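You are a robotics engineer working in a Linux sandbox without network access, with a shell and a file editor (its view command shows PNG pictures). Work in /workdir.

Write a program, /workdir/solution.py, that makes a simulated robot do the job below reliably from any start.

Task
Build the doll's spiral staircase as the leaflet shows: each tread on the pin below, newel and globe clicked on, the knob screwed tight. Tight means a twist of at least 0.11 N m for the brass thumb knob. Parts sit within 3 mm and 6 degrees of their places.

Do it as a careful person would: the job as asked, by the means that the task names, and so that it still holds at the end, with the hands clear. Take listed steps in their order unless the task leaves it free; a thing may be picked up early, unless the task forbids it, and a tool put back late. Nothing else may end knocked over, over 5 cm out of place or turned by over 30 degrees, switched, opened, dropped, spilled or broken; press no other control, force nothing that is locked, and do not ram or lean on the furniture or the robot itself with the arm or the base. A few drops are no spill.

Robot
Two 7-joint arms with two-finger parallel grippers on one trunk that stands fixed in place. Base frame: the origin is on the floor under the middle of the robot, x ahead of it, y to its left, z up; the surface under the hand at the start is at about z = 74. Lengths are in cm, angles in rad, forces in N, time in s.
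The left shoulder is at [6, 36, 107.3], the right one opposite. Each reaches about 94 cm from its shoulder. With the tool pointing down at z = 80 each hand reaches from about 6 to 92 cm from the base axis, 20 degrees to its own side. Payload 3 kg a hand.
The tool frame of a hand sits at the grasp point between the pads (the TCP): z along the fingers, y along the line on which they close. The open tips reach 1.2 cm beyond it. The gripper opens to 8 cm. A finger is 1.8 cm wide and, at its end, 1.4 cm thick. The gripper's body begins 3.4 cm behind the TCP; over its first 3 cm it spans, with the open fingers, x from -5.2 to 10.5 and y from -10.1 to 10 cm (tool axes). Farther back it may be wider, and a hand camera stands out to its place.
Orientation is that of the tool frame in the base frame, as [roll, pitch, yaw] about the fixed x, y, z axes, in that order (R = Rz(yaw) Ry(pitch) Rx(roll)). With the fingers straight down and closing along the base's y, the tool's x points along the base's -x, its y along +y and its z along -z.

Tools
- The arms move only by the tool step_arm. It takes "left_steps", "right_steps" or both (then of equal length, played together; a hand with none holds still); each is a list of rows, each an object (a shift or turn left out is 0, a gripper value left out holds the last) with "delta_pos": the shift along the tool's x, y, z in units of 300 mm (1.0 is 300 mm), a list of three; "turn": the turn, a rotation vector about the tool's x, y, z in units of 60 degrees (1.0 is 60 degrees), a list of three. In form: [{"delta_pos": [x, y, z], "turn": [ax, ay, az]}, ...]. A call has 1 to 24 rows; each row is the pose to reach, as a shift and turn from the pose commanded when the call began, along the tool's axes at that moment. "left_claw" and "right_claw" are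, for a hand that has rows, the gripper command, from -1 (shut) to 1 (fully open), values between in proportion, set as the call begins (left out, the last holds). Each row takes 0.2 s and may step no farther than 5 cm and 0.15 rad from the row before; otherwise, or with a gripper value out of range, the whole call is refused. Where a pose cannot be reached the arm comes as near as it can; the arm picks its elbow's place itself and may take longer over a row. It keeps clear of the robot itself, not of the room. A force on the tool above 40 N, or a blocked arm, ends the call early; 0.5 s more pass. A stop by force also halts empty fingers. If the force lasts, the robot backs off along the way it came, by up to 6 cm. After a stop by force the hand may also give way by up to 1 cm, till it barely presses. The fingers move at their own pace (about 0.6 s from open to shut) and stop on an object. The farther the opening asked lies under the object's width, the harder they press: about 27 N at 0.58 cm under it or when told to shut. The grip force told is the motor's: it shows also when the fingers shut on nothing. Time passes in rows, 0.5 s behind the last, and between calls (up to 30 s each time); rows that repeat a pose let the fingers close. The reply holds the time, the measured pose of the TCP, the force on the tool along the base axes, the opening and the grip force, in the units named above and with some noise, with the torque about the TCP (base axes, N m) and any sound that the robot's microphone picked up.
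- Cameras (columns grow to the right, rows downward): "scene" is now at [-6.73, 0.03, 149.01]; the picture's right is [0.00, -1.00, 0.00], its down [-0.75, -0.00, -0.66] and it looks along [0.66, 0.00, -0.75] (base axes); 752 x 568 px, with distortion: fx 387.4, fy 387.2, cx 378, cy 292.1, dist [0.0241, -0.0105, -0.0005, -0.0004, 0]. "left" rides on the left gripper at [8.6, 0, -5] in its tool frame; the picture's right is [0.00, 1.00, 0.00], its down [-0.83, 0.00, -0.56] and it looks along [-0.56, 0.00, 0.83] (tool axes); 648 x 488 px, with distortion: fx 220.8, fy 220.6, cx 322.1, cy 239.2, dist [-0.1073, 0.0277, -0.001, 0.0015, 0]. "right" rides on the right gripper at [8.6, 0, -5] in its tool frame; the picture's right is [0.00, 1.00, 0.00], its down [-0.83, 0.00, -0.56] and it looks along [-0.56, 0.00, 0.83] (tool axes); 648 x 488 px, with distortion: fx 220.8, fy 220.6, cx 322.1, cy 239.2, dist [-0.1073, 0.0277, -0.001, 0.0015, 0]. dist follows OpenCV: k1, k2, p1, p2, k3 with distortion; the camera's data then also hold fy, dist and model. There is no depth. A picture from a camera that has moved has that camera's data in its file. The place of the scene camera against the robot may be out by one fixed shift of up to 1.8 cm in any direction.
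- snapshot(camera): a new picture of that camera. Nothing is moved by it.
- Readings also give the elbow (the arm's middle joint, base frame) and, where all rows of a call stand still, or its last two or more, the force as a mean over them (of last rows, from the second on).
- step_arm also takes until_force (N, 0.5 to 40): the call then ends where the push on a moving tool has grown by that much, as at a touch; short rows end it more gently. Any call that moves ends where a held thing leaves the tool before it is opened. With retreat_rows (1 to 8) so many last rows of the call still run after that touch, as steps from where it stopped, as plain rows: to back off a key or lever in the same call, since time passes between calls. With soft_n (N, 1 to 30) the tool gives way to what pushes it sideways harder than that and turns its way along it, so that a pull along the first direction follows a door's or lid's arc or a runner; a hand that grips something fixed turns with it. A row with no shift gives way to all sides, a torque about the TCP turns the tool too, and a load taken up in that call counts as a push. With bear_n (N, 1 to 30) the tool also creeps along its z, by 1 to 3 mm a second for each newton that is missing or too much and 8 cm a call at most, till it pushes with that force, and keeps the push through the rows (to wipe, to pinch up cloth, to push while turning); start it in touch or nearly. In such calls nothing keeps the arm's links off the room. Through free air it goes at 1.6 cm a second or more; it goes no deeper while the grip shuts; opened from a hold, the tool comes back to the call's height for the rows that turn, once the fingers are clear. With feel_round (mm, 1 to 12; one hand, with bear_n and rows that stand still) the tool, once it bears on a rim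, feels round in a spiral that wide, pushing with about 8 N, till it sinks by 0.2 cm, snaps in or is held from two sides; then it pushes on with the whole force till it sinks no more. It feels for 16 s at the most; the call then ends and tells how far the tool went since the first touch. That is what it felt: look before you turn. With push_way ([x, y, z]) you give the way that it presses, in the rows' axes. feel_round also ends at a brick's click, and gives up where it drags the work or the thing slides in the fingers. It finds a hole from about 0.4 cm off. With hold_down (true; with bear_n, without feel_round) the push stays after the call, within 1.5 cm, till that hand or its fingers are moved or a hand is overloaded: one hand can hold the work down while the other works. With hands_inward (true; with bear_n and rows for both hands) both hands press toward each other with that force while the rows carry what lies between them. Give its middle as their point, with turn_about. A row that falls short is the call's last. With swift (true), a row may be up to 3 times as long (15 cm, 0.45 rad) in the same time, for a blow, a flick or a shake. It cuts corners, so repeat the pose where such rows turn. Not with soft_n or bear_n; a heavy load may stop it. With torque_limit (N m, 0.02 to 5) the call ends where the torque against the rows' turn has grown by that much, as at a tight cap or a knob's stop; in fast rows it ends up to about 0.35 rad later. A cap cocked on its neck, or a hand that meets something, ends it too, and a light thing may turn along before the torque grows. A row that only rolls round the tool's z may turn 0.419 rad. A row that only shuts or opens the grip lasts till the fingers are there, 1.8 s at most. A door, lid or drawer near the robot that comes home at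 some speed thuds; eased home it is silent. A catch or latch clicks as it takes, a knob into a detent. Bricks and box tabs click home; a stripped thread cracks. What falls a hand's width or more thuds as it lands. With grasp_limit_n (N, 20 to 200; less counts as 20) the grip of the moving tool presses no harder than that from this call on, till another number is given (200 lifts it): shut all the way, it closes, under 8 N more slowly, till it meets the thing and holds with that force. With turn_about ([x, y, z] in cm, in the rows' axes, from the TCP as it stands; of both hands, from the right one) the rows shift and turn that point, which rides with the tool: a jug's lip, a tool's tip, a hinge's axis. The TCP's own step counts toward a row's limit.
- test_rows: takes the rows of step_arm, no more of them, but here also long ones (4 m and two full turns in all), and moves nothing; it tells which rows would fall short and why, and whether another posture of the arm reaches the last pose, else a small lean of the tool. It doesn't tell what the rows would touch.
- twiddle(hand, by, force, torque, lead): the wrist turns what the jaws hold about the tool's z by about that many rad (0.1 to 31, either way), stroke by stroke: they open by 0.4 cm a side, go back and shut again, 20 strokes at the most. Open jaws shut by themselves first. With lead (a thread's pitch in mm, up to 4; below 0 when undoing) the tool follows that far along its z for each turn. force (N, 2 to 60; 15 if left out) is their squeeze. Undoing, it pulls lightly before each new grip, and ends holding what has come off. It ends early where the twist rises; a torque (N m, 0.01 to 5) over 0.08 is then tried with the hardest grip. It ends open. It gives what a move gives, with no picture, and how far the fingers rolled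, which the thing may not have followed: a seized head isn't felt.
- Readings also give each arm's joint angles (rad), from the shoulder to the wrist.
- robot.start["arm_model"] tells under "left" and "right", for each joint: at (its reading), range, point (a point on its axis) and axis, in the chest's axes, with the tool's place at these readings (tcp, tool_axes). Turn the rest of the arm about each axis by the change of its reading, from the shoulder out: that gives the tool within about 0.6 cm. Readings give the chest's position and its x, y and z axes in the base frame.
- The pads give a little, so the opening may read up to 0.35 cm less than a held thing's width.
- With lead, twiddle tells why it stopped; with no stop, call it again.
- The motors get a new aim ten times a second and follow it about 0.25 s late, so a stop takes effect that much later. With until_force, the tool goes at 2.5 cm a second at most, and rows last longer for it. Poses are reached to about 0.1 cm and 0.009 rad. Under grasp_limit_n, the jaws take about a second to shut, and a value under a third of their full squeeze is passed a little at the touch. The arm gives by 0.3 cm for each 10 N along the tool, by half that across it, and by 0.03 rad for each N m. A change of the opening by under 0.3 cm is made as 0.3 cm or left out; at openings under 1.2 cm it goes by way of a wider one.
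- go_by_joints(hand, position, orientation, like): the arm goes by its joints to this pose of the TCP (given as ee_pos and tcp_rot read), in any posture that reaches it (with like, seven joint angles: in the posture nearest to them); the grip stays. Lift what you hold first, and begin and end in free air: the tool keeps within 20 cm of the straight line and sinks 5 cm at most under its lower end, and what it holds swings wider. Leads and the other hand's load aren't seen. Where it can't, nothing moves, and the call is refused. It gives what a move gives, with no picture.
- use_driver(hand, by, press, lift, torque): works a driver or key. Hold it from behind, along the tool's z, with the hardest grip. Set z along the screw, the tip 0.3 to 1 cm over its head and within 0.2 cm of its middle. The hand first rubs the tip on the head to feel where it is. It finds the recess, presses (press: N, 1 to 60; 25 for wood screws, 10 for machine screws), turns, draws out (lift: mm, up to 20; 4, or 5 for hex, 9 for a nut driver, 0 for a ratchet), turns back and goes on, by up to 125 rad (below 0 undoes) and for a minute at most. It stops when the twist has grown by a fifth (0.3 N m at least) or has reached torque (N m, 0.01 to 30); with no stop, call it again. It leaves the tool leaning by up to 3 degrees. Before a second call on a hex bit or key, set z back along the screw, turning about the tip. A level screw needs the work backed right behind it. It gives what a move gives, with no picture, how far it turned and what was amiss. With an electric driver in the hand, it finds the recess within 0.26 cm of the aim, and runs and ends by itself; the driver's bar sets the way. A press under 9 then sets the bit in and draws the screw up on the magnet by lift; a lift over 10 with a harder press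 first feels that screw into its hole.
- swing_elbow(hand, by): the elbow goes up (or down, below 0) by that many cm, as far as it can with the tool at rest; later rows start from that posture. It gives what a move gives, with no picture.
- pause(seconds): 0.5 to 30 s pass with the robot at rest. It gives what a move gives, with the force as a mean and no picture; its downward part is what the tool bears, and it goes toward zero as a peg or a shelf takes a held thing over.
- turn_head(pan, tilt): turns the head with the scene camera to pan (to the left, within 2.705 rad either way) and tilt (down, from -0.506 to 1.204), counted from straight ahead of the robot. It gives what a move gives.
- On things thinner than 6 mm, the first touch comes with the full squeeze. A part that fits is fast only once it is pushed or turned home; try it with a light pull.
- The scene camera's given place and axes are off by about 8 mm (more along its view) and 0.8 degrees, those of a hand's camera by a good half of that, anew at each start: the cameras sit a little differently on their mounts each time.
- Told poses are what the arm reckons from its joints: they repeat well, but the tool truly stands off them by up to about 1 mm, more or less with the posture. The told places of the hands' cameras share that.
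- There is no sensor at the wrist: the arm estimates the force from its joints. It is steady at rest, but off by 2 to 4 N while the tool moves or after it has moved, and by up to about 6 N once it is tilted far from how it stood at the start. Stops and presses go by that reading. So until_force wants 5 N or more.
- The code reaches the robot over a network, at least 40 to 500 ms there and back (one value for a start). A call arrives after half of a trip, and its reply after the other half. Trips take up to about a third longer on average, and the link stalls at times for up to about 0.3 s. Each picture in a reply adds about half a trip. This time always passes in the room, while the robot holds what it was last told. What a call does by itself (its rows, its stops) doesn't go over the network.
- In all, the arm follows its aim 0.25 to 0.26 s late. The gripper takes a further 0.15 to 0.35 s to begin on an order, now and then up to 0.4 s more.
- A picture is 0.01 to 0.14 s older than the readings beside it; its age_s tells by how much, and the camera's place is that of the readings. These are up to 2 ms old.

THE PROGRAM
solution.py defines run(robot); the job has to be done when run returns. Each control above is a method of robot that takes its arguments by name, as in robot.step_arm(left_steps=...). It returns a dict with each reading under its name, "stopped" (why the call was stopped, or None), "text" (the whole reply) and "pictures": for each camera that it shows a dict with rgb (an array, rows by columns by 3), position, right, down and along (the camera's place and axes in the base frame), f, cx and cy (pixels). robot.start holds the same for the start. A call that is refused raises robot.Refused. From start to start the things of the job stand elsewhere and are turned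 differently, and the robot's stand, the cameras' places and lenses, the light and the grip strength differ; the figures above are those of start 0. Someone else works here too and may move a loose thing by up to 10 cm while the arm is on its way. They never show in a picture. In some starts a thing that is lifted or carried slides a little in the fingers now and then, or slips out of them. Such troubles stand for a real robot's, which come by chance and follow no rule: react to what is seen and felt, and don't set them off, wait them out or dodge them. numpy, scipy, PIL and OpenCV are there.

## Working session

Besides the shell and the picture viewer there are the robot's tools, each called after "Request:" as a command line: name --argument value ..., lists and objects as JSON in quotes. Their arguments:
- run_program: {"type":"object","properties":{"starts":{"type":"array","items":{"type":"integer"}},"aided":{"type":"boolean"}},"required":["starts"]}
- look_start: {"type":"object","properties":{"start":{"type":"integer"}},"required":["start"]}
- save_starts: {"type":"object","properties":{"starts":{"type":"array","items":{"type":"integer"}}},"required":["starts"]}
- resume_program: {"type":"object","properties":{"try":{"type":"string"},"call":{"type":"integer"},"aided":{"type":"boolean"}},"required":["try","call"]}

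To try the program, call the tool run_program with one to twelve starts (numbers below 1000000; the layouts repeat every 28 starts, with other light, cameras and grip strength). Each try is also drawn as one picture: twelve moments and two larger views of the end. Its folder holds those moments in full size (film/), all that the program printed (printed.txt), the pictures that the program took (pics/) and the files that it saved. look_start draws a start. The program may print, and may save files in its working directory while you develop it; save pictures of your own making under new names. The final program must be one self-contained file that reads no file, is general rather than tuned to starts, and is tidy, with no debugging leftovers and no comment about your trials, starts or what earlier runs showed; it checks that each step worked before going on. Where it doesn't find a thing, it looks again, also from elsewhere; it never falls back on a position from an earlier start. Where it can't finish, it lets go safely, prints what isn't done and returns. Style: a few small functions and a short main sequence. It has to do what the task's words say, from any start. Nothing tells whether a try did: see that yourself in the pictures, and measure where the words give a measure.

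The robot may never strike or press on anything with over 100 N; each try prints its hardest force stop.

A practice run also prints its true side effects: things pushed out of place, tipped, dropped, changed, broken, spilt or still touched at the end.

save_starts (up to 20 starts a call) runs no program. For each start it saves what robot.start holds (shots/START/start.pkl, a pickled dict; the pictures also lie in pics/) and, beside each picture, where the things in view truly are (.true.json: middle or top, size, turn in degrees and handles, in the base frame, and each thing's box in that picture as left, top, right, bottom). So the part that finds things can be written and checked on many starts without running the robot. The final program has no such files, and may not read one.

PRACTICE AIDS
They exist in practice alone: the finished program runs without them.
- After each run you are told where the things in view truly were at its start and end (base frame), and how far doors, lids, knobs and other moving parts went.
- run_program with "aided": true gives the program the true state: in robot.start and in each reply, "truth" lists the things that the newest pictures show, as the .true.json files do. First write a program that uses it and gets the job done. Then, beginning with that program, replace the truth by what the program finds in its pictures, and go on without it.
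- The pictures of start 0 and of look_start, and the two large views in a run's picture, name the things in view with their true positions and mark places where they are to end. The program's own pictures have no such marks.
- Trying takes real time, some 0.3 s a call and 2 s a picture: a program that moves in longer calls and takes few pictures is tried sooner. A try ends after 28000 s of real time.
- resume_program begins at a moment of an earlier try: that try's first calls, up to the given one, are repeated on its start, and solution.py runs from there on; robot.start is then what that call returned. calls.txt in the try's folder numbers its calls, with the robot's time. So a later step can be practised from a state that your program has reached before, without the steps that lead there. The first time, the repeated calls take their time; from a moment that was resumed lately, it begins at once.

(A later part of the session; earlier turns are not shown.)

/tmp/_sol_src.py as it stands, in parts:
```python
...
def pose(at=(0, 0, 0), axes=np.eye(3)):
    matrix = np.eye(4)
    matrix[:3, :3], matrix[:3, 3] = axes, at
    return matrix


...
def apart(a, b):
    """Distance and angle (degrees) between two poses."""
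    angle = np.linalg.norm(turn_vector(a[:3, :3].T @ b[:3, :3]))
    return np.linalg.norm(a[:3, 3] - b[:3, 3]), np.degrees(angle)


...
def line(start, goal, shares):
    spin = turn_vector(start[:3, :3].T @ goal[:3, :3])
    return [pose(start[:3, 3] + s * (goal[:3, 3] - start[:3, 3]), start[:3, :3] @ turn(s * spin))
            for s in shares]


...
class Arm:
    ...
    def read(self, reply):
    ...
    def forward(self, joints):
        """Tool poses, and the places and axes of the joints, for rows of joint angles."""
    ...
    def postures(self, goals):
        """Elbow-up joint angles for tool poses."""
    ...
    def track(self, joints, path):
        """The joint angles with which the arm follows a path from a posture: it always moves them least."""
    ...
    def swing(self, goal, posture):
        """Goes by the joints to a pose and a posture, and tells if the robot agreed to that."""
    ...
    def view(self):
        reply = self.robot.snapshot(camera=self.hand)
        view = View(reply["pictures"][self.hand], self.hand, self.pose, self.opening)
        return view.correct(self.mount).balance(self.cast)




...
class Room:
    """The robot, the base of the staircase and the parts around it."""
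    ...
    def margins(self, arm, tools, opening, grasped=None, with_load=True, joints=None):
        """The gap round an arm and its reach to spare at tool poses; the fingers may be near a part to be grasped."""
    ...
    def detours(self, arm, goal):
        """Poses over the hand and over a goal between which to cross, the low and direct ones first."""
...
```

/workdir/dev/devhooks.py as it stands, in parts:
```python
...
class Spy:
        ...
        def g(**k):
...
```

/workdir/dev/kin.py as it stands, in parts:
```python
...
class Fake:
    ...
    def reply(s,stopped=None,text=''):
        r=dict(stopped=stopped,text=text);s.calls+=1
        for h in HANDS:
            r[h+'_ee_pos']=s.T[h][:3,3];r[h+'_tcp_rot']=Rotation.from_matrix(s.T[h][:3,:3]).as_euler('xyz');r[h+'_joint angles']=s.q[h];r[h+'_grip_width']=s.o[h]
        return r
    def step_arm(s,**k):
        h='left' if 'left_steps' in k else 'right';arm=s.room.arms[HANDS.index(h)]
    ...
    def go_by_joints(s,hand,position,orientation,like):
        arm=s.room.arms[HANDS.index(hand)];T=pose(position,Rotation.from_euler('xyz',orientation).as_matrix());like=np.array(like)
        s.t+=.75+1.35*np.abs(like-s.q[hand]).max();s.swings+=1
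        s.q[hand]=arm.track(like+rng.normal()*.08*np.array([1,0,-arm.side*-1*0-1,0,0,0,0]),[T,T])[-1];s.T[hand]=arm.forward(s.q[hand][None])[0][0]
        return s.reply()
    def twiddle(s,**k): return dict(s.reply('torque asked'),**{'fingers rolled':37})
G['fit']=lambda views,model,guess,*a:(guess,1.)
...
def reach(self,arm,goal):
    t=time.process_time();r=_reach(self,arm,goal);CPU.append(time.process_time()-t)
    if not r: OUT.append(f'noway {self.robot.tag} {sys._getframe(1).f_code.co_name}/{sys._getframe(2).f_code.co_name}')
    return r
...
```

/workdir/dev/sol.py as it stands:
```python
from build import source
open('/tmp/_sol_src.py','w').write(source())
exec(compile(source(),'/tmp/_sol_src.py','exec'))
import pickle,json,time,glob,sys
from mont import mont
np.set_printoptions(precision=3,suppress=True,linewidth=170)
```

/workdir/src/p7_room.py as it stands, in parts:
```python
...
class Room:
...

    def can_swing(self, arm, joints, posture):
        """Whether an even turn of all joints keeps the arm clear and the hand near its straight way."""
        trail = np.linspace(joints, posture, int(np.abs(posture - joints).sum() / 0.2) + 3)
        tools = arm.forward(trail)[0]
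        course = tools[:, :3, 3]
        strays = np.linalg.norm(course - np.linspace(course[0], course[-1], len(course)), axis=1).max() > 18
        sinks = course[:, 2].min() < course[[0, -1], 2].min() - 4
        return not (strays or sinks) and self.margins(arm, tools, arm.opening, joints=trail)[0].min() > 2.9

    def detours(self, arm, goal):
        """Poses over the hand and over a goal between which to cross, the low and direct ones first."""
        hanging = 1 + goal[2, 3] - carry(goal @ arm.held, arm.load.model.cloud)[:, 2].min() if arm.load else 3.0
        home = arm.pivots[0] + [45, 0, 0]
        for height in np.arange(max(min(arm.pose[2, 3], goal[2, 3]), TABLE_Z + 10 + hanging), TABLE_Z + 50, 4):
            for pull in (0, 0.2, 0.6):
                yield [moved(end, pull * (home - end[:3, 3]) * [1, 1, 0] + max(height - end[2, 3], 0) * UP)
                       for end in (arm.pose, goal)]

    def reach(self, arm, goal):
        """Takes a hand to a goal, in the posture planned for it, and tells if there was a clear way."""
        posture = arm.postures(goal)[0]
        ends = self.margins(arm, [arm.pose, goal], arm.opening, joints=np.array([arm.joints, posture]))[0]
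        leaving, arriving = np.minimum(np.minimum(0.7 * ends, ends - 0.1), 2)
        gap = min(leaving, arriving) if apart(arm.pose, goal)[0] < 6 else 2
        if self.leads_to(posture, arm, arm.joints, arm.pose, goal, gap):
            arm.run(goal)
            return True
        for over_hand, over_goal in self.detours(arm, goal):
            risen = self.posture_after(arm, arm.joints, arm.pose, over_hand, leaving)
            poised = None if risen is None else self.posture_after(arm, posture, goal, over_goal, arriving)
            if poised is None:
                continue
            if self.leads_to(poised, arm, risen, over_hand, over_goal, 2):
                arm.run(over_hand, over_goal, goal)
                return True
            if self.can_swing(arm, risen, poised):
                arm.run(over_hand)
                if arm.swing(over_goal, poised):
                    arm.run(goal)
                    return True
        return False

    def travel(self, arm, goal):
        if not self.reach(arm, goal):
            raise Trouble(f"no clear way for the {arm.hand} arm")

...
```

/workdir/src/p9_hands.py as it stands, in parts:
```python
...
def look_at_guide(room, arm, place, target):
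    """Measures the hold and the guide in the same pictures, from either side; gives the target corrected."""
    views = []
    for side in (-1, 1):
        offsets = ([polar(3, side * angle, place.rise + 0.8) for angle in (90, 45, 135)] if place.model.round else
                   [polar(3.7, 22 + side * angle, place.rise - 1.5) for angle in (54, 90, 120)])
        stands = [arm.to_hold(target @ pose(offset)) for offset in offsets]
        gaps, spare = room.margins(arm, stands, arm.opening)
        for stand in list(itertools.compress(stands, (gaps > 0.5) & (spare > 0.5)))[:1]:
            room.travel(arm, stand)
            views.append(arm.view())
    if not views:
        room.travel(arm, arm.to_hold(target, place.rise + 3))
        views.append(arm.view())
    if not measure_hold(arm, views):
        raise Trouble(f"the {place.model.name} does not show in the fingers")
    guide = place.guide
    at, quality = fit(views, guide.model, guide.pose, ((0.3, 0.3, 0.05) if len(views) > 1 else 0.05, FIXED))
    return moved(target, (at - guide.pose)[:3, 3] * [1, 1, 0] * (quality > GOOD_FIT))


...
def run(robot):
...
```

```bash
cd /workdir; python - <<'E'
s=open('dev/kin.py').read()
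s=s.replace("'fingers rolled':37","'fingers rolled':42")
s=s.replace('''    return r
Room.reach''','''    if not r and os.environ.get('WHY') and sys._getframe(1).f_code.co_name=='travel': why(self,arm,goal)
    return r
def why(room,arm,goal):
    P=arm.postures(goal)[0];e=room.margins(arm,[arm.pose,goal],arm.opening,joints=np.array([arm.joints,P]))
    print(room.robot.tag,arm.hand,'from',arm.pose[:3,3].round(),arm.pose[:3,2].round(1),arm.joints.round(1),'to',goal[:3,3].round(),goal[:3,2].round(1),P.round(1),'ends',np.round(e,1).tolist())
    def leg(q,a,b):
        d,an=apart(a,b);path=line(a,b,np.linspace(0,1,int(d/2.5+an/12)+3)[1:]);tr=arm.track(q,path);g,sp=room.margins(arm,path,arm.opening,joints=tr);return tr[-1],'%.1f/%.1f'%(g.min(),sp.min())
    for k,(a,b) in enumerate(room.detours(arm,goal)):
        r,t1=leg(arm.joints,arm.pose,a);p,t2=leg(P,goal,b);x,t3=leg(r,a,b)
        tr=np.linspace(r,p,30);T=arm.forward(tr)[0];c=T[:,:3,3]
        if k//3%2==0: print('   z%.0f'%a[2,3],k%3,'up',t1,'down',t2,'across',t3,'off %.1f'%np.abs(x-p).max(),'swing stray %.0f sink %.0f gap %.1f'%(np.linalg.norm(c-np.linspace(c[0],c[-1],30),axis=1).max(),c[[0,-1],2].min()-c[:,2].min(),room.margins(arm,T,arm.opening,joints=tr)[0].min()),(p-r).round(1))
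Room.reach''')
open('dev/kin.py','w').write(s)
E
(WHY=1 OMP_NUM_THREADS=1 timeout 550 python dev/kin.py 7 > /tmp/k1.txt 2>&1 &  WHY=1 OMP_NUM_THREADS=1 timeout 550 python dev/kin.py 3 > /tmp/k2.txt 2>&1; wait); cat /tmp/k1.txt /tmp/k2.txt | cut -c1-210
```

```text
tre22.4l55 left from [52. 40. 85.] [-0.4 -0.7 -0.6] [-0.2  0.5 -0.1  2.   0.7  1.4  0.4] to [ 72.  -7. 104.] [ 0.8 -0.1 -0.6] [ 0.7  0.5 -0.1  1.6 -1.3  0.3 -1.5] ends [[3.0, 2.5], [13.4, 11.7]]
   z92 0 up 3.0/13.2 down 2.5/11.7 across 2.2/-4.3 off 4.2 swing stray 19 sink 3 gap 0.3 [ 0.9  0.2  0.  -0.4 -2.  -1.2 -2. ]
   z92 1 up 3.0/12.9 down 2.9/10.4 across 3.0/-6.4 off 4.5 swing stray 19 sink 2 gap 3.0 [ 0.9 -0.  -0.1 -0.2 -2.3 -1.3 -1.7]
   z92 2 up 3.0/12.5 down 3.0/6.5 across 3.0/-41.2 off 5.2 swing stray 18 sink 2 gap 3.0 [ 0.7 -0.4 -0.2  0.2 -3.  -1.4 -1.2]
   z100 0 up 3.0/13.2 down 2.5/11.7 across 2.2/-4.5 off 4.0 swing stray 20 sink 5 gap 0.1 [ 0.9  0.3  0.  -0.4 -2.  -1.4 -2.1]
   z100 1 up 3.0/13.1 down 2.9/10.4 across 3.0/-5.5 off 4.5 swing stray 20 sink 4 gap 3.0 [ 0.9  0.1 -0.1 -0.1 -2.3 -1.4 -1.8]
   z100 2 up 3.0/12.8 down 3.0/6.5 across 3.0/-41.9 off 5.2 swing stray 19 sink 4 gap 3.0 [ 0.7 -0.2 -0.2  0.2 -3.  -1.5 -1.3]
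   z108 0 up 3.0/13.2 down 2.5/11.7 across 3.0/-12.5 off 3.1 swing stray 20 sink 6 gap 2.0 [ 0.8  0.3  0.1 -0.3 -1.8 -1.5 -2.3]
   z108 1 up 3.0/13.1 down 2.7/10.7 across 3.0/0.6 off 4.2 swing stray 20 sink 6 gap 3.0 [ 0.8  0.1 -0.  -0.  -2.1 -1.6 -2.1]
   z108 2 up 3.0/12.9 down 3.0/8.4 across 3.0/-11.1 off 4.9 swing stray 20 sink 5 gap 3.0 [ 0.7 -0.2 -0.2  0.3 -2.7 -1.7 -1.8]
   z116 0 up 3.0/13.2 down 2.5/11.0 across 3.0/-27.3 off 4.0 swing stray 19 sink 7 gap 3.0 [ 0.8  0.3  0.2 -0.2 -1.7 -1.5 -2.7]
   z116 1 up 3.0/13.1 down 2.6/11.7 across 3.0/-20.9 off 3.9 swing stray 18 sink 7 gap 3.0 [ 0.8  0.1  0.1  0.1 -1.8 -1.6 -2.6]
   z116 2 up 3.0/13.0 down 2.9/8.1 across 3.0/-11.0 off 3.9 swing stray 17 sink 7 gap 3.0 [ 0.7 -0.3 -0.2  0.5 -2.  -1.8 -2.6]
   z124 0 up 3.0/12.4 down 2.6/9.2 across 3.0/-38.9 off 4.2 swing stray 17 sink 8 gap 3.0 [ 0.8  0.3  0.2 -0.2 -1.5 -1.6 -3. ]
   z124 1 up 3.0/12.8 down 2.6/11.9 across 3.0/-22.5 off 4.2 swing stray 17 sink 8 gap 3.0 [ 0.7  0.   0.2  0.2 -1.6 -1.7 -3. ]
   z124 2 up 3.0/13.1 down 2.9/8.6 across 3.0/-14.0 off 4.4 swing stray 14 sink 8 gap 3.0 [ 0.8 -0.4 -0.2  0.6 -1.6 -1.8 -3.2]
tre62.2l55 left from [79. 37. 85.] [ 0.1  0.8 -0.6] [ 0.3  1.  -0.2  1.3 -0.9  1.2 -1. ] to [ 86.   3. 104.] [ 0.3 -0.8 -0.6] [0.1 0.9 0.4 1.1 0.7 0.7 1.7] ends [[3.0, 2.6], [6.3, 3.6]]
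   z92 0 up 3.0/6.6 down 2.6/3.6 across 2.3/-7.5 off 5.4 swing stray 9 sink 3 gap 1.6 [-0.2  0.1  0.5 -0.3  1.7 -0.5  2.8]
   z92 1 up 3.0/7.5 down 0.1/4.5 across 3.0/-19.5 off 3.6 swing stray 10 sink 4 gap 3.0 [-0.5 -0.1  0.6 -0.   1.9 -0.6  2.4]
   z92 2 up 3.0/8.1 down 0.2/4.7 across 3.0/-34.1 off 4.1 swing stray 9 sink 2 gap 3.0 [-0.8 -0.3  0.7  0.1  2.3 -0.3  1.9]
   z100 0 up 3.0/6.6 down 2.6/3.6 across 2.3/-7.7 off 5.4 swing stray 9 sink 6 gap 2.0 [-0.2  0.2  0.5 -0.3  1.7 -0.6  2.9]
   z100 1 up 3.0/7.2 down 0.1/4.5 across 3.0/-24.7 off 3.2 swing stray 10 sink 6 gap 3.0 [-0.5  0.1  0.6 -0.   1.9 -0.6  2.5]
   z100 2 up 3.0/7.9 down 0.2/4.7 across 3.0/-38.9 off 4.1 swing stray 10 sink 5 gap 3.0 [-0.8 -0.1  0.7  0.1  2.3 -0.4  2. ]
   z108 0 up 3.0/6.0 down 2.6/2.7 across 3.0/-7.8 off 5.4 swing stray 9 sink 8 gap 2.2 [-0.2  0.2  0.5 -0.2  1.6 -0.7  3.1]
   z108 1 up 3.0/7.1 down 0.2/4.2 across 3.0/-4.2 off 5.2 swing stray 10 sink 8 gap 3.0 [-0.5  0.1  0.6 -0.   1.8 -0.7  2.7]
   z108 2 up 3.0/7.7 down 0.3/4.6 across 3.0/-27.6 off 4.1 swing stray 10 sink 7 gap 3.0 [-0.8 -0.1  0.6  0.1  2.2 -0.5  2.2]
   z116 0 up 3.0/4.3 down 2.7/0.6 across 3.0/-8.5 off 5.6 swing stray 9 sink 8 gap 3.0 [-0.2  0.2  0.5 -0.2  1.5 -0.6  3.3]
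   z116 1 up 3.0/7.0 down 1.4/3.9 across 3.0/-6.7 off 5.3 swing stray 9 sink 8 gap 3.0 [-0.4  0.1  0.6  0.   1.8 -0.7  3. ]
   z116 2 up 3.0/7.5 down 0.2/4.4 across 3.0/-4.8 off 5.0 swing stray 9 sink 7 gap 3.0 [-0.8 -0.1  0.6  0.2  2.1 -0.5  2.5]
   z124 0 up 3.0/1.8 down 2.7/-3.2 across 3.0/-10.2 off 5.7 swing stray 9 sink 8 gap 3.0 [-0.1  0.3  0.4 -0.4  1.4 -0.5  3.6]
   z124 1 up 3.0/6.3 down 1.7/1.9 across 3.0/-11.8 off 5.5 swing stray 9 sink 8 gap 3.0 [-0.4  0.   0.5  0.   1.7 -0.7  3.3]
   z124 2 up 3.0/7.4 down 0.9/4.2 across 3.0/-5.5 off 5.2 swing stray 9 sink 8 gap 3.0 [-0.8 -0.1  0.5  0.2  2.  -0.5  2.8]
tre81.4r30 right from [ 69. -20.  85.] [-0.5 -0.1 -0.9] [ 0.   1.   0.3  1.1 -0.2  1.6  0.2] to [ 80.   7. 104.] [ 0.5 -0.1 -0.9] [ 0.5  0.9  0.2  0.9 -0.6  1.  -2.2] ends [[3.0, 2.3], [3.8, 1.6]]
   z92 0 up 3.0/3.5 down 2.3/1.6 across 0.1/-0.1 off 0.3 swing stray 4 sink 0 gap 1.3 [ 0.5  0.  -0.2 -0.2 -0.4 -0.7 -2.4]
   z92 1 up 3.0/4.7 down 0.2/3.1 across 3.0/5.5 off 0.5 swing stray 4 sink 0 gap 3.0 [ 0.4 -0.2 -0.2  0.2 -0.4 -0.9 -2.3]
   z92 2 up 3.0/5.4 down 0.2/3.5 across 3.0/9.6 off 0.5 swing stray 4 sink 0 gap 3.0 [ 0.4 -0.4 -0.2  0.5 -0.4 -1.  -2.3]
   z100 0 up 3.0/2.2 down 2.3/1.6 across 0.2/-1.0 off 0.1 swing stray 4 sink 1 gap 1.3 [ 0.5  0.1 -0.2 -0.1 -0.4 -0.9 -2.4]
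   z100 1 up 3.0/4.3 down 0.2/3.1 across 3.0/4.4 off 0.6 swing stray 4 sink 1 gap 3.0 [ 0.4 -0.1 -0.2  0.2 -0.5 -1.  -2.3]
   z100 2 up 3.0/5.1 down 0.2/3.5 across 3.0/9.6 off 0.4 swing stray 4 sink 1 gap 3.0 [ 0.4 -0.3 -0.2  0.5 -0.5 -1.2 -2.3]
   z108 0 up 3.0/0.1 down 2.4/0.9 across 2.5/-3.4 off 0.7 swing stray 4 sink 2 gap 1.8 [ 0.4 -0.  -0.2  0.2 -0.4 -1.1 -2.4]
   z108 1 up 3.0/4.1 down 0.3/3.0 across 3.0/2.5 off 0.6 swing stray 4 sink 2 gap 3.0 [ 0.4 -0.1 -0.2  0.4 -0.4 -1.1 -2.3]
   z108 2 up 3.0/4.9 down 0.2/3.5 across 3.0/10.0 off 0.3 swing stray 4 sink 2 gap 3.0 [ 0.4 -0.3 -0.2  0.6 -0.4 -1.3 -2.4]
   z116 0 up 3.0/-3.7 down 2.4/-1.1 across 3.0/-40.5 off 0.5 swing stray 4 sink 2 gap 3.0 [ 0.4  0.2 -0.1 -0.  -0.4 -1.  -2.6]
   z116 1 up 3.0/1.0 down 1.5/2.5 across 3.0/-0.3 off 0.4 swing stray 4 sink 2 gap 3.0 [ 0.3 -0.3 -0.1  0.6 -0.4 -1.2 -2.4]
   z116 2 up 3.0/4.6 down 0.2/3.3 across 3.0/8.2 off 0.3 swing stray 3 sink 2 gap 3.0 [ 0.4 -0.4 -0.2  0.7 -0.3 -1.3 -2.5]
   z124 0 up 3.0/-14.9 down 2.5/-4.8 across -5.9/-124.8 off 3.3 swing stray 4 sink 1 gap 3.0 [ 0.5  0.  -0.2  0.1 -0.3 -1.  -2.7]
   z124 1 up 3.0/-4.2 down 1.8/2.2 across 3.0/-10.7 off 0.6 swing stray 4 sink 1 gap 3.0 [ 0.3 -0.2 -0.1  0.6 -0.3 -1.3 -2.5]
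   z124 2 up 3.0/4.1 down 1.0/3.1 across 3.0/4.0 off 0.3 swing stray 3 sink 2 gap 3.0 [ 0.3 -0.5 -0.2  0.8 -0.2 -1.3 -2.6]
7 [75.4  2. ] views 18 14 moves 1068s swings 20 calls 433 cpu 52 reach 13 max 1.1 01.4l-30 02.7l0 02.3r55 12.0r55 22.4r55 32.0l55 41.6r55 51.6r55 62.5l65 71.5l65 82.5r55 92.0r30 101.6r0 112.4r45 121.3l0 141.5l0
     noway tre22.4l55 travel/look_at_guide
     !!tre22.4l55: no clear way for the left arm; looking again
     noway tre62.2l55 travel/look_at_guide
     !!tre62.2l55: no clear way for the left arm; looking again
     noway tre62.2l55 set_down/free_hand
     noway tre81.4r30 travel/look_at_guide
     !!tre81.4r30: no clear way for the right arm; looking again
     !!tight: the knob is not screwed down tight; trying again
tre12.3r55 right from [51.  2. 90.] [-0.3  0.8 -0.6] [0.1 0.5 0.5 2.1 1.1 0.9 0.8] to [36. 14. 88.] [ 0.7  0.4 -0.6] [ 0.8  0.3  0.3  2.3 -2.1  0.7 -0.6] ends [[3.0, 3.0], [12.7, 9.8]]
   z90 0 up 3.0/12.7 down 3.0/9.8 across 3.0/-36.8 off 4.9 swing stray 9 sink 4 gap 0.0 [ 0.8 -0.1 -0.2  0.2 -3.1 -0.2 -1.5]
   z90 1 up 3.0/11.2 down 3.0/6.4 across 3.0/-30.7 off 5.2 swing stray 10 sink 4 gap 2.2 [ 0.8 -0.2 -0.2  0.3 -3.4 -0.4 -1.2]
   z90 2 up 3.0/10.1 down 2.7/-7.9 across 2.4/-10.8 off 5.7 swing stray 14 sink 3 gap 1.8 [ 0.7 -0.3 -0.3  0.4 -3.8 -0.7 -0.6]
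   z96 0 up 3.0/12.5 down 3.0/9.3 across 3.0/-42.4 off 4.7 swing stray 9 sink 5 gap 0.0 [ 0.8 -0.2 -0.2  0.2 -2.9 -0.4 -1.8]
   z96 1 up 3.0/11.1 down 3.0/6.5 across 3.0/-36.4 off 5.0 swing stray 10 sink 5 gap 3.0 [ 0.8 -0.3 -0.2  0.3 -3.2 -0.7 -1.5]
   z96 2 up 3.0/10.1 down 2.7/-6.5 across 2.4/-5.2 off 5.7 swing stray 15 sink 4 gap 2.1 [ 0.8 -0.4 -0.4  0.4 -3.7 -1.  -0.8]
   z104 0 up 3.0/12.5 down 3.0/9.1 across 3.0/-63.2 off 4.5 swing stray 9 sink 5 gap 3.0 [ 0.8 -0.2 -0.2  0.3 -2.7 -0.6 -2.2]
   z104 1 up 3.0/11.5 down 3.0/6.3 across 3.0/-4.6 off 4.7 swing stray 11 sink 5 gap 3.0 [ 0.8 -0.3 -0.3  0.3 -2.8 -0.9 -2. ]
   z104 2 up 3.0/10.4 down 2.7/-0.6 across 2.4/2.6 off 5.2 swing stray 17 sink 5 gap 2.7 [ 0.8 -0.4 -0.5  0.4 -3.7 -1.4 -1.2]
   z112 0 up 3.0/11.8 down 3.0/9.1 across 3.0/-14.7 off 3.3 swing stray 9 sink 6 gap 3.0 [ 0.8 -0.2 -0.2  0.3 -2.3 -0.7 -2.6]
   z112 1 up 3.0/11.9 down 3.0/6.1 across 3.0/-1.1 off 3.3 swing stray 11 sink 6 gap 3.0 [ 0.8 -0.3 -0.3  0.4 -2.4 -1.1 -2.6]
   z112 2 up 3.0/10.8 down 3.0/4.1 across 3.0/0.2 off 3.9 swing stray 20 sink 5 gap 3.0 [ 0.5 -0.4 -0.3  0.4 -3.1 -1.8 -2. ]
   z120 0 up 3.0/9.8 down 3.0/9.1 across 3.0/-26.6 off 3.8 swing stray 9 sink 6 gap 3.0 [ 0.9 -0.3 -0.2  0.4 -2.  -0.8 -3.1]
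   z120 1 up 3.0/11.2 down 3.0/6.7 across 3.0/-20.8 off 4.0 swing stray 10 sink 6 gap 3.0 [ 0.9 -0.4 -0.3  0.5 -2.  -1.1 -3.1]
   z120 2 up 3.0/11.1 down 3.0/2.5 across 3.0/-6.3 off 4.5 swing stray 12 sink 5 gap 3.0 [ 1.1 -0.7 -0.6  0.7 -1.8 -1.5 -3.5]
tre12.1r55 right from [51.  2. 90.] [-0.3  0.8 -0.6] [0.1 0.5 0.5 2.1 1.1 0.9 0.8] to [ 48. -10.  88.] [ 0.8  0.1 -0.6] [ 0.2  0.1  0.4  2.5 -2.4  0.6 -0.4] ends [[3.0, 3.0], [12.7, 5.1]]
   z90 0 up 3.0/12.7 down 3.0/5.1 across 3.0/-28.3 off 5.3 swing stray 9 sink 4 gap 1.3 [ 0.2 -0.3 -0.1  0.5 -3.5 -0.3 -1.2]
   z90 1 up 3.0/11.2 down 3.0/2.4 across 3.0/-23.9 off 5.5 swing stray 11 sink 4 gap 2.3 [ 0.2 -0.3 -0.1  0.4 -3.7 -0.4 -1.1]
   z90 2 up 3.0/10.1 down 3.0/-5.8 across 3.0/-13.0 off 5.7 swing stray 14 sink 3 gap 2.5 [ 0.2 -0.3 -0.   0.4 -3.8 -0.7 -0.7]
   z96 0 up 3.0/12.5 down 3.0/5.5 across 3.0/-33.3 off 5.1 swing stray 9 sink 4 gap 2.2 [ 0.2 -0.4 -0.1  0.5 -3.3 -0.6 -1.5]
   z96 1 up 3.0/11.1 down 3.0/4.4 across 3.0/-24.9 off 5.3 swing stray 11 sink 4 gap 3.0 [ 0.2 -0.4 -0.1  0.4 -3.5 -0.8 -1.3]
   z96 2 up 3.0/10.1 down 3.0/-5.3 across 3.0/-9.9 off 5.7 swing stray 15 sink 4 gap 3.0 [ 0.3 -0.3 -0.1  0.4 -3.7 -1.  -0.8]
   z104 0 up 3.0/12.5 down 3.0/5.6 across 3.0/-6.4 off 4.8 swing stray 10 sink 4 gap 3.0 [ 0.1 -0.5 -0.1  0.5 -3.  -0.9 -2. ]
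   z104 1 up 3.0/11.5 down 3.0/5.3 across 3.0/-4.2 off 5.0 swing stray 13 sink 5 gap 3.0 [ 0.1 -0.4 -0.1  0.4 -3.2 -1.1 -1.7]
   z104 2 up 3.0/10.4 down 3.0/-2.0 across 3.0/2.6 off 5.4 swing stray 17 sink 5 gap 3.0 [ 0.4 -0.4 -0.2  0.3 -3.7 -1.4 -1.1]
   z112 0 up 3.0/11.8 down 3.0/4.9 across 3.0/-0.1 off 3.4 swing stray 11 sink 5 gap 3.0 [ 0.1 -0.5 -0.2  0.6 -2.3 -1.1 -2.8]
   z112 1 up 3.0/11.9 down 3.0/3.5 across 3.0/-4.9 off 3.8 swing stray 13 sink 5 gap 3.0 [ 0.1 -0.5 -0.1  0.6 -2.3 -1.4 -2.8]
   z112 2 up 3.0/10.8 down 3.0/3.1 across 3.0/0.3 off 4.2 swing stray 20 sink 5 gap 3.0 [ 0.2 -0.4 -0.1  0.3 -3.4 -1.8 -1.5]
   z120 0 up 3.0/9.8 down 3.0/4.8 across 3.0/-19.3 off 4.1 swing stray 9 sink 5 gap 3.0 [ 0.4 -0.6 -0.3  0.7 -1.9 -1.  -3.3]
   z120 1 up 3.0/11.2 down 3.0/3.9 across 3.0/-15.9 off 4.2 swing stray 10 sink 6 gap 3.0 [ 0.5 -0.5 -0.4  0.7 -1.9 -1.2 -3.4]
   z120 2 up 3.0/11.1 down 3.0/-0.4 across 3.0/-8.2 off 3.6 swing stray 24 sink 4 gap 3.0 [-0.3 -0.4  0.2  0.3 -3.2 -2.2 -1.9]
tre51.8l45 left from [ 50. -10.  85.] [ 0.7  0.1 -0.7] [ 0.7  0.5  0.2  2.  -1.5  0.7 -0.9] to [ 65.   3. 104.] [-0.1 -0.7 -0.7] [0.1 0.4 0.3 1.8 0.8 1.  1.3] ends [[3.0, 2.5], [14.1, 9.7]]
   z92 0 up 3.0/13.5 down 2.5/9.7 across 0.2/-32.8 off 3.4 swing stray 5 sink 0 gap 0.1 [-0.6 -0.   0.1 -0.2  2.1  0.2  2.4]
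   z92 1 up 1.1/10.0 down 0.2/10.2 across 0.0/-26.0 off 3.7 swing stray 6 sink 0 gap 0.0 [-0.6 -0.   0.1 -0.3  2.3  0.4  2.2]
   z92 2 up 0.1/5.6 down 0.1/10.3 across 3.0/-62.0 off 4.7 swing stray 10 sink 0 gap 2.7 [-0.6  0.   0.2 -0.4  2.8  0.8  1.8]
   z100 0 up 3.0/13.3 down 2.5/9.7 across 2.5/-10.0 off 5.0 swing stray 5 sink 2 gap 1.1 [-0.6  0.1  0.1 -0.3  2.   0.2  2.5]
   z100 1 up 3.0/9.7 down 0.2/10.2 across 0.1/-27.8 off 3.5 swing stray 6 sink 2 gap 0.0 [-0.6  0.2  0.1 -0.3  2.1  0.4  2.4]
   z100 2 up 0.1/4.8 down 0.1/10.3 across 3.0/-24.2 off 3.7 swing stray 9 sink 1 gap 3.0 [-0.6  0.2  0.2 -0.4  2.4  0.8  2.2]
   z108 0 up 3.0/13.3 down 2.5/8.9 across 3.0/-10.3 off 5.0 swing stray 5 sink 4 gap 1.4 [-0.6  0.2  0.  -0.3  1.8  0.1  2.8]
   z108 1 up 3.0/10.0 down 0.2/9.9 across 2.5/-10.2 off 4.9 swing stray 5 sink 4 gap 2.2 [-0.6  0.3  0.1 -0.3  1.9  0.4  2.7]
   z108 2 up 0.8/4.7 down 0.1/10.2 across 3.0/-11.2 off 4.7 swing stray 8 sink 4 gap 3.0 [-0.6  0.4  0.2 -0.5  2.   0.8  2.7]
   z116 0 up 3.0/13.3 down 2.6/7.1 across 3.0/-31.8 off 5.2 swing stray 5 sink 4 gap 3.0 [-0.6  0.2  0.  -0.3  1.7  0.2  3.1]
   z116 1 up 3.0/10.9 down 1.5/8.8 across 3.0/-9.7 off 5.0 swing stray 5 sink 4 gap 3.0 [-0.6  0.3  0.1 -0.4  1.7  0.4  3. ]
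   z116 2 up 2.2/5.8 down 0.6/10.0 across 3.0/-10.2 off 4.8 swing stray 7 sink 4 gap 3.0 [-0.7  0.4  0.2 -0.5  1.7  0.8  3.1]
   z124 0 up 3.0/13.3 down 2.6/5.2 across 3.0/-29.8 off 5.3 swing stray 5 sink 5 gap 3.0 [-0.6  0.2 -0.  -0.3  1.5  0.2  3.3]
   z124 1 up 3.0/11.5 down 1.9/6.9 across 3.0/-10.7 off 5.2 swing stray 5 sink 4 gap 3.0 [-0.6  0.3  0.1 -0.4  1.5  0.4  3.3]
   z124 2 up 3.0/7.1 down 0.9/9.8 across 3.0/-9.4 off 5.0 swing stray 6 sink 4 gap 3.0 [-0.8  0.4  0.2 -0.5  1.6  0.8  3.4]
tre62.4l55 left from [58. -7. 85.] [ 0.5  0.6 -0.6] [ 0.6  0.9  0.4  1.5 -1.2  1.4 -0.8] to [ 66.   8. 104.] [ 0.3 -0.8 -0.6] [0.  0.2 0.3 2.1 1.4 0.6 1.2] ends [[2.6, 2.6], [9.4, 11.5]]
   z92 0 up 3.0/9.6 down 2.6/11.5 across 0.0/-4.5 off 4.2 swing stray 12 sink 2 gap 0.0 [-0.6 -0.5 -0.1  0.5  2.6 -0.9  2. ]
   z92 1 up 0.1/10.7 down 0.7/11.0 across 0.0/-13.5 off 4.3 swing stray 11 sink 2 gap 0.0 [-0.5 -0.4 -0.1  0.3  2.6 -0.7  1.9]
   z92 2 up 0.0/8.5 down 0.9/7.6 across 0.0/-46.5 off 4.2 swing stray 10 sink 1 gap 0.0 [-0.4 -0.3 -0.2  0.1  2.7 -0.2  1.7]
   z100 0 up 3.0/9.6 down 2.6/11.5 across 2.3/-3.3 off 4.2 swing stray 12 sink 5 gap 0.1 [-0.5 -0.4 -0.1  0.5  2.5 -1.   2.1]
   z100 1 up 0.2/10.5 down 0.7/11.0 across 0.0/-12.8 off 4.3 swing stray 11 sink 5 gap 0.0 [-0.5 -0.3 -0.1  0.3  2.5 -0.7  2. ]
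   z100 2 up 0.0/8.4 down 0.9/7.6 across 2.9/-37.1 off 4.2 swing stray 10 sink 4 gap 3.0 [-0.4 -0.1 -0.2  0.1  2.5 -0.2  1.9]
   z108 0 up 3.0/8.9 down 2.6/9.8 across 3.0/-5.4 off 3.9 swing stray 12 sink 7 gap 2.7 [-0.5 -0.4 -0.1  0.6  2.4 -1.   2.4]
   z108 1 up 1.6/10.3 down 0.9/11.0 across 2.5/-6.4 off 4.2 swing stray 11 sink 7 gap 0.2 [-0.5 -0.3 -0.2  0.4  2.4 -0.7  2.3]
   z108 2 up 0.0/8.9 down 0.9/7.9 across 3.0/-9.3 off 4.1 swing stray 9 sink 6 gap 3.0 [-0.4 -0.  -0.2  0.1  2.3 -0.2  2.2]
   z116 0 up 3.0/7.0 down 2.7/6.7 across 3.0/-4.9 off 5.2 swing stray 11 sink 7 gap 3.0 [-0.6 -0.4 -0.1  0.6  2.3 -1.   2.7]
   z116 1 up 2.6/10.2 down 1.9/8.0 across 3.0/-4.5 off 5.1 swing stray 10 sink 7 gap 3.0 [-0.5 -0.3 -0.2  0.4  2.2 -0.7  2.6]
   z116 2 up 0.0/10.2 down 0.9/9.0 across 3.0/-2.7 off 5.0 swing stray 9 sink 7 gap 3.0 [-0.4 -0.1 -0.2  0.1  2.1 -0.2  2.6]
   z124 0 up 3.0/4.4 down 2.7/3.9 across 3.0/-26.9 off 5.4 swing stray 10 sink 7 gap 3.0 [-0.6 -0.5 -0.2  0.7  2.2 -1.   3. ]
   z124 1 up 3.0/10.0 down 2.1/5.2 across 3.0/-7.2 off 5.3 swing stray 10 sink 8 gap 3.0 [-0.5 -0.3 -0.2  0.4  2.1 -0.7  2.9]
   z124 2 up 0.0/10.7 down 1.5/7.2 across 3.0/-4.2 off 5.1 swing stray 8 sink 7 gap 3.0 [-0.4 -0.1 -0.2  0.1  2.  -0.2  2.9]
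3 [55.4  7. ] views 17 14 moves 1013s swings 11 calls 408 cpu 66 reach 12 max 0.8 02.0l0 02.5l0 02.4r55 11.9r45 22.3l55 31.9l55 42.5l55 52.3l55 62.1l65 72.3r55 82.4l45 92.5l30 102.7l30 112.6r45 122.1r0 142.2r0
     noway tre12.3r55 travel/take
     !!tre12.3r55: no clear way for the right arm; looking again
     noway tre12.1r55 travel/take
     !!tre12.1r55: no clear way for the right arm; looking again
     noway tre51.8l45 travel/look_at_guide
     !!tre51.8l45: no clear way for the left arm; looking again
     noway tre62.4l55 travel/look_at_guide
     !!tre62.4l55: no clear way for the left arm; looking again
     noway kno142.2r0 side_look/take
     !!tight: the knob is not screwed down tight; trying again
```

```bash
cd /workdir; python - <<'E'
s=open('src/p7_room.py').read()
a=s.index('    def can_swing(');b=s.index('    def detours(')
s=s[:a]+'''    def swings(self, arm, joints, posture):
        """Postures a short swing apart that lead to another without sagging; none if the way is not clear."""
        stops = np.linspace(joints, posture, int(np.abs(posture - joints).max() / 1.7) + 2)
        tools = arm.forward(stops)[0]
        tools[:, 2, 3] = np.maximum(tools[:, 2, 3], np.linspace(*tools[[0, -1], 2, 3], len(stops)))
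        stops = np.array([arm.track(stop, [at, at])[-1] for stop, at in zip(stops, tools)])
        trail = np.concatenate([np.linspace(a, b, int(np.abs(b - a).sum() / 0.2) + 3) for a, b in zip(stops, stops[1:])])
        gaps, _ = self.margins(arm, arm.forward(trail)[0], arm.opening, joints=trail)
        return list(stops[1:]) if gaps.min() > 2.2 else []

'''+s[b:]
s=s.replace('''            if self.can_swing(arm, risen, poised):
                arm.run(over_hand)
                if arm.swing(over_goal, poised):
                    arm.run(goal)
                    return True
''','''            stops = self.swings(arm, risen, poised)
            if stops:
                arm.run(over_hand)
                if all(map(arm.swing, [*arm.forward(np.array(stops))[0][:-1], over_goal], stops)):
                    arm.run(goal)
                    return True
''')
open('src/p7_room.py','w').write(s)
s=open('src/p9_hands.py').read()
s=s.replace('''        for stand in list(itertools.compress(stands, (gaps > 0.5) & (spare > 0.5)))[:1]:
            room.travel(arm, stand)
            views.append(arm.view())''','''        if any(room.reach(arm, stand) for stand in itertools.compress(stands, (gaps > 0.5) & (spare > 0.5))):
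            views.append(arm.view())''')
open('src/p9_hands.py','w').write(s)
s=open('dev/kin.py').read()
s=s.replace("sys._getframe(1).f_code.co_name=='travel'","sys._getframe(1).f_code.co_name!='side_look'")
s=s.replace("s.t+=.75+1.35*np.abs(like-s.q[hand]).max();s.swings+=1","""s.t+=.75+1.35*np.abs(like-s.q[hand]).max();s.swings+=1
        c=arm.forward(np.linspace(s.q[hand],like,20))[0][:,:3,3];sink=c[[0,-1],2].min()-c[:,2].min()
        if sink>3.5: s.worst.append(f'{s.tag} sink {sink:.1f}')""")
s=s.replace("room.margins(arm,T,arm.opening,joints=tr)[0].min()),","room.margins(arm,T,arm.opening,joints=tr)[0].min()),len(room.swings(arm,r,p)),")
open('dev/kin.py','w').write(s)
E
(OMP_NUM_THREADS=1 python dev/kin.py 7 12 13 14 17 20 21 24 1 2 4 5 6 8 > /tmp/k1.txt 2>&1 &  OMP_NUM_THREADS=1 python dev/kin.py 3 9 23 27 10 11 15 16 18 19 22 25 26 0 > /tmp/k2.txt 2>&1; wait); cat /tmp/k1.txt /tmp/k2.txt | cut -c1-230
```

```text
Still running in the background as job /tmp/bash_jobs.1000/4cfce9d6de09 (pid 6737).
```

```bash
cat /tmp/k1.txt /tmp/k2.txt | cut -c1-230
```

```text
7 [75.4  2. ] views 18 14 moves 957s swings 40 calls 399 cpu 37 reach 8 max 0.5 01.4l-30 02.7l0 02.3r55 12.0r55 22.4l55 32.0l55 41.6r55 51.6r55 62.2l55 71.5l65 81.4r30 92.0r30 101.6r0 112.4r45 121.3l0 141.5l0
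     !!tight: the knob is not screwed down tight; trying again
     tre71.5l65 sink 5.6
     tre81.4r30 sink 5.4
     tight/run/reach link 30.1 limit j4 0.03 wound 0.7
     tight/glide/screw_tight link 28.6 limit j4 0.00 wound 0.8
     tight/grip/screw_tight link 28.6 limit j4 0.00 wound 0.7
     tight/glide/screw_tight link 28.7 limit j4 0.01 wound 0.5
     tight/run/reach link 29.8 limit j4 0.01 wound 0.7
     tight/glide/screw_tight link 27.9 limit j4 0.00 wound 0.8
     tight/grip/screw_tight link 27.9 limit j4 0.00 wound 0.7
     tight/glide/screw_tight link 28.0 limit j4 0.00 wound 0.5
12 [75.4 -8. ] views 18 13 moves 1023s swings 50 calls 435 cpu 87 reach 9 max 0.6 00.9l-30 02.7l0 01.8r45 12.4r55 22.3r55 31.1r45 41.3r-45 52.0r55 62.1l65 71.5r55 81.1r-15 92.6r30 101.7l30 112.6r45 121.7r0 141.9r0
     !!tight: the knob is not screwed down tight; trying again
13 [75.4  2. ] views 18 14 moves 1012s swings 39 calls 426 cpu 92 reach 10 max 0.6 00.5l15 02.7l0 02.3r55 12.4r55 22.4r55 32.0l55 41.6r55 51.6r55 62.3l65 71.6l65 82.1l30 92.2r30 102.1r-15 112.6r45 121.3l0 141.5l0
     !!tight: the knob is not screwed down tight; trying again
     FAILED the left arm fell short on its way (out of reach)
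     tre71.6l65 sink 4.3
     tight/run/reach link -3.8 limit j2 0.00 wound 1.8
14 [75.4 -3. ] views 18 14 moves 1023s swings 19 calls 405 cpu 230 reach 11 max 0.6 00.6l15 02.7l0 02.3r55 12.4r55 22.3r55 31.7l55 42.1r65 51.8r55 62.4l65 71.6l-55 82.4r45 92.5r30 102.3r-15 112.3r15 121.3r0 141.6r0
     !!tight: the knob is not screwed down tight; trying again
17 [75.4 -8. ] views 18 13 moves 919s swings 42 calls 394 cpu 152 reach 9 max 0.6 01.1l-30 02.7l0 01.7r45 12.4r55 22.3r55 31.1r45 42.1r55 51.9r55 62.1l65 71.8r55 82.5l45 92.6l30 102.0r-15 112.5r30 121.7r0
     !!col121.7r0: the fingers cannot get at the knob; looking again
     FAILED the knob could not be put in its place
20 [ 75.4 -13. ] views 16 14 moves 1018s swings 43 calls 428 cpu 95 reach 10 max 0.6 00.7r15 02.7r0 02.4r55 12.4r55 21.6l55 30.9r-45 42.4r55 52.1r55 61.9l65 72.3r55 82.4l45 92.6l45 102.2r0 112.4r45 121.9r0 142.1r0
     !!tight: the knob is not screwed down tight; trying again
     top00.7r15/run/reach link -0.0 limit j2 0.56 wound 0.3
     top00.7r15/glide/lower link -0.1 limit j2 0.56 wound 0.3
     top00.7r15/glide/lower link -0.1 limit j2 0.54 wound 0.3
     top00.7r15/grip/let_go link -0.1 limit j2 0.54 wound 0.3
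     top00.7r15/glide/let_go link -0.1 limit j2 0.54 wound 0.3
21 [75.4 -8. ] views 18 13 moves 949s swings 29 calls 390 cpu 85 reach 9 max 0.6 00.1r15 02.7l0 02.4r55 12.4r55 22.4r55 31.1r45 42.3r55 52.0r55 62.1l65 71.3r55 82.5l45 92.6l30 102.3r0 112.5r30 121.7r0 141.9r0
     !!tight: the knob is not screwed down tight; trying again
24 [75.4 -3. ] views 18 14 moves 1009s swings 36 calls 411 cpu 81 reach 12 max 0.6 00.5l15 02.7l0 02.4r55 12.2r55 22.3l55 31.6l55 41.6r55 51.2r55 62.4l65 71.8r65 82.4r45 92.6r30 102.3r55 112.3r15 121.3r0 141.6r0
     !!tight: the knob is not screwed down tight; trying again
1 [60.4  2. ] views 20 14 moves 1020s swings 27 calls 411 cpu 57 reach 13 max 0.6 02.5l0 02.7l0 02.4r55 12.4r55 22.4l55 32.4l55 41.8l45 52.4r55 62.4l55 71.1r45 82.5r45 92.6l30 102.7l30 112.6r45 122.1l0 142.1r0
     !!tight: the knob is not screwed down tight; trying again
2 [65.4  7. ] views 20 16 moves 1024s swings 31 calls 423 cpu 56 reach 11 max 0.6 01.3l15 02.7l0 01.0l45 11.8r45 22.3l55 32.2l55 42.1l55 51.9r55 62.4l55 71.8r65 82.4r45 92.5l30 102.6l30 112.6r15 122.1l0 142.1l0
     noway tre12.4r55 travel/take
     !!tre12.4r55: no clear way for the right arm; looking again
     noway tre12.0r55 travel/take
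     !!tre12.0r55: no clear way for the right arm; looking again
     !!tight: the knob is not screwed down tight; trying again
4 [70.4 -8. ] views 20 15 moves 1000s swings 33 calls 409 cpu 59 reach 10 max 0.6 01.4l-30 02.7l0 02.4r55 12.4r55 22.4r55 31.6l55 42.4r55 52.3r55 62.5l65 72.3r55 82.2r30 92.5l15 102.1r15 112.6r30 122.1r0 142.1r0
     !!tight: the knob is not screwed down tight; trying again
     tre62.5l65 sink 3.6
5 [70.4  2. ] views 20 16 moves 1021s swings 30 calls 412 cpu 55 reach 12 max 0.7 01.4l0 02.7l0 02.4r55 12.4r55 22.4l55 32.3l55 41.2r55 51.2l45 62.4l55 71.5r55 82.4r45 92.6r30 102.1l55 112.2r30 122.0l0 142.1l0
     !!tight: the knob is not screwed down tight; trying again
6 [ 65.4 -13. ] views 20 16 moves 980s swings 27 calls 399 cpu 64 reach 11 max 0.6 01.3r30 02.7l0 02.4r55 12.4r55 22.3l55 31.6l55 41.9r55 51.7r45 62.4r55 72.4r55 82.5l45 92.6l30 102.2r0 112.5r0 122.1r0 141.8r0
     !!tight: the knob is not screwed down tight; trying again
8 [60.4 -3. ] views 20 14 moves 959s swings 17 calls 381 cpu 37 reach 11 max 0.7 01.8l0 02.7l0 02.4r55 12.4r55 22.4l55 32.2l55 42.3r55 52.3r55 62.4l55 72.4r55 82.4r45 92.7l30 102.7l30 112.7r30 122.1l0 142.1l0
     !!tight: the knob is not screwed down tight; trying again
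3 [55.4  7. ] views 17 14 moves 935s swings 22 calls 378 cpu 29 reach 9 max 0.6 02.0l0 02.5l0 02.4r55 12.3r55 22.3l55 31.6l45 41.4l45 51.8l45 62.4l55 72.3r55 82.4l45 92.6l30 102.6l30 112.6r45 122.1r0 142.2r0
     noway kno142.2r0 side_look/take
     !!tight: the knob is not screwed down tight; trying again
9 [55.4 -8. ] views 17 13 moves 972s swings 23 calls 395 cpu 37 reach 8 max 0.5 02.4l0 02.7l0 02.4r55 12.3r55 22.4l55 32.3l55 42.1r55 52.0r55 62.4l55 72.4r55 82.5r45 92.6r30 102.1l15 112.7r30 122.1r0 142.1l0
     !!tight: the knob is not screwed down tight; trying again
23 [55.4  2. ] views 17 14 moves 1043s swings 17 calls 410 cpu 48 reach 9 max 0.5 02.3l0 02.7l0 02.4r55 12.4r55 22.4l55 32.4l55 41.8l45 52.4r55 62.4l55 72.4r55 82.5r45 92.6l30 102.6l30 112.5r30 122.1l0 142.3l0
     !!tight: the knob is not screwed down tight; trying again
     top02.3l0/run/reach link 0.0 limit j4 1.04 wound 0.1
27 [55.4  7. ] views 17 14 moves 1020s swings 16 calls 401 cpu 70 reach 12 max 0.6 01.9l0 02.5l0 01.8l65 12.2r55 22.4r55 32.3l55 42.5l55 51.9l55 61.8r45 72.3r55 82.5r45 92.7l30 102.3l30 112.6r30 122.1r0 142.3r0
     noway col122.1r0 side_look/take
     !!tight: the knob is not screwed down tight; trying again
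10 [60.4  2. ] views 20 14 moves 1009s swings 20 calls 402 cpu 62 reach 12 max 0.7 01.9l0 02.7l0 02.4r55 12.4r55 22.4l55 32.4l55 42.4l55 51.9r55 62.4l55 72.3r55 82.2r30 92.6l30 102.5l0 112.4r45 122.1l0 141.2r0
     !!tight: the knob is not screwed down tight; trying again
11 [70.4 -8. ] views 20 15 moves 1026s swings 38 calls 426 cpu 117 reach 11 max 0.6 00.9l15 02.7l0 02.4r55 12.4r55 22.3l55 31.7l55 42.4r55 52.4r55 62.5l65 72.3r55 82.5l45 92.6r30 102.5r0 112.6r45 121.6r15 142.3r0
     !!tight: the knob is not screwed down tight; trying again
     tre62.5l65 sink 3.6
15 [65.4  2. ] views 20 16 moves 1042s swings 34 calls 426 cpu 80 reach 13 max 0.6 01.7l0 02.7l0 02.4r55 12.4r55 22.4l55 32.4l55 42.0l55 51.8l45 62.2l55 72.2r55 82.5r45 92.6r30 102.7l30 112.5r15 122.1l0 142.1l0
     !!tight: the knob is not screwed down tight; trying again
16 [65.4 -8. ] views 20 16 moves 965s swings 25 calls 392 cpu 50 reach 12 max 0.7 01.4r30 02.7l0 02.5r65 12.4r55 22.4l55 32.1l55 42.4r55 52.1r55 62.5l65 71.8r45 82.2r30 92.6r30 102.0r45 112.7r30 122.1r0 142.2r0
     !!tight: the knob is not screwed down tight; trying again
18 [70.4 -8. ] views 20 15 moves 974s swings 31 calls 404 cpu 64 reach 11 max 0.6 00.9l15 02.7l0 02.4r55 12.4r55 22.3r55 31.7l55 42.1r55 52.1r55 62.4l65 72.3r55 82.2r30 92.6r30 102.5l30 112.6r30 121.1r-15 142.3r0
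     !!tight: the knob is not screwed down tight; trying again
     tre72.3r55 sink 3.5
19 [65.4  2. ] views 20 16 moves 980s swings 25 calls 393 cpu 35 reach 10 max 0.7 01.7l0 02.7l0 02.0r55 12.4r55 22.4l55 32.4l55 42.0l55 52.3r55 62.4l55 71.6r55 82.4l45 92.5r30 102.4r0 112.6r30 122.1l0 142.2r0
     !!tight: the knob is not screwed down tight; trying again
     top01.7l0/glide/lower link 0.2 limit j2 0.87 wound 0.2
     top01.7l0/glide/lower link -0.1 limit j2 0.85 wound 0.2
     top01.7l0/grip/let_go link -0.1 limit j2 0.85 wound 0.2
     top01.7l0/glide/let_go link -0.1 limit j2 0.85 wound 0.2
22 [70.4  7. ] views 20 15 moves 940s swings 23 calls 379 cpu 51 reach 11 max 0.6 01.3l15 02.7l0 02.4r55 12.2r55 22.3l55 32.4l55 41.9l55 51.4l45 62.4l55 71.6l55 81.9l45 92.5l15 102.0l45 112.4r0 122.1l0 141.9l0
     !!tight: the knob is not screwed down tight; trying again
25 [70.4 -3. ] views 20 16 moves 992s swings 35 calls 408 cpu 75 reach 12 max 0.7 01.4l0 02.7l0 02.4r55 12.4r55 22.4r55 32.2l55 41.9r55 51.8r55 62.5l65 72.1r65 82.4l45 92.6r30 101.9r-15 112.6r30 122.0r0 142.1r0
     noway kno142.1r0 side_look/take
     !!tight: the knob is not screwed down tight; trying again
     tre41.9r55 sink 4.1
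     tre41.9r55 sink 7.8
26 [65.4  2. ] views 20 16 moves 1000s swings 26 calls 401 cpu 80 reach 12 max 0.6 02.0l0 02.7l0 02.4r55 11.9r55 22.4l55 32.3l55 42.0l55 51.8l45 62.4l55 72.3r65 82.5r45 92.6r30 102.4r0 112.7r30 122.1l0 141.6l0
     !!tight: the knob is not screwed down tight; trying again
0 [65.4  2. ] views 20 16 moves 1073s swings 23 calls 431 cpu 76 reach 11 max 0.6 02.1l0 02.7l0 02.4r55 12.4r55 22.4l55 32.3l55 42.0l55 52.3r55 62.4l55 72.3r65 82.4l45 92.6l15 102.0r15 112.3r15 122.1l0 142.1l0
     !!tight: the knob is not screwed down tight; trying again
```

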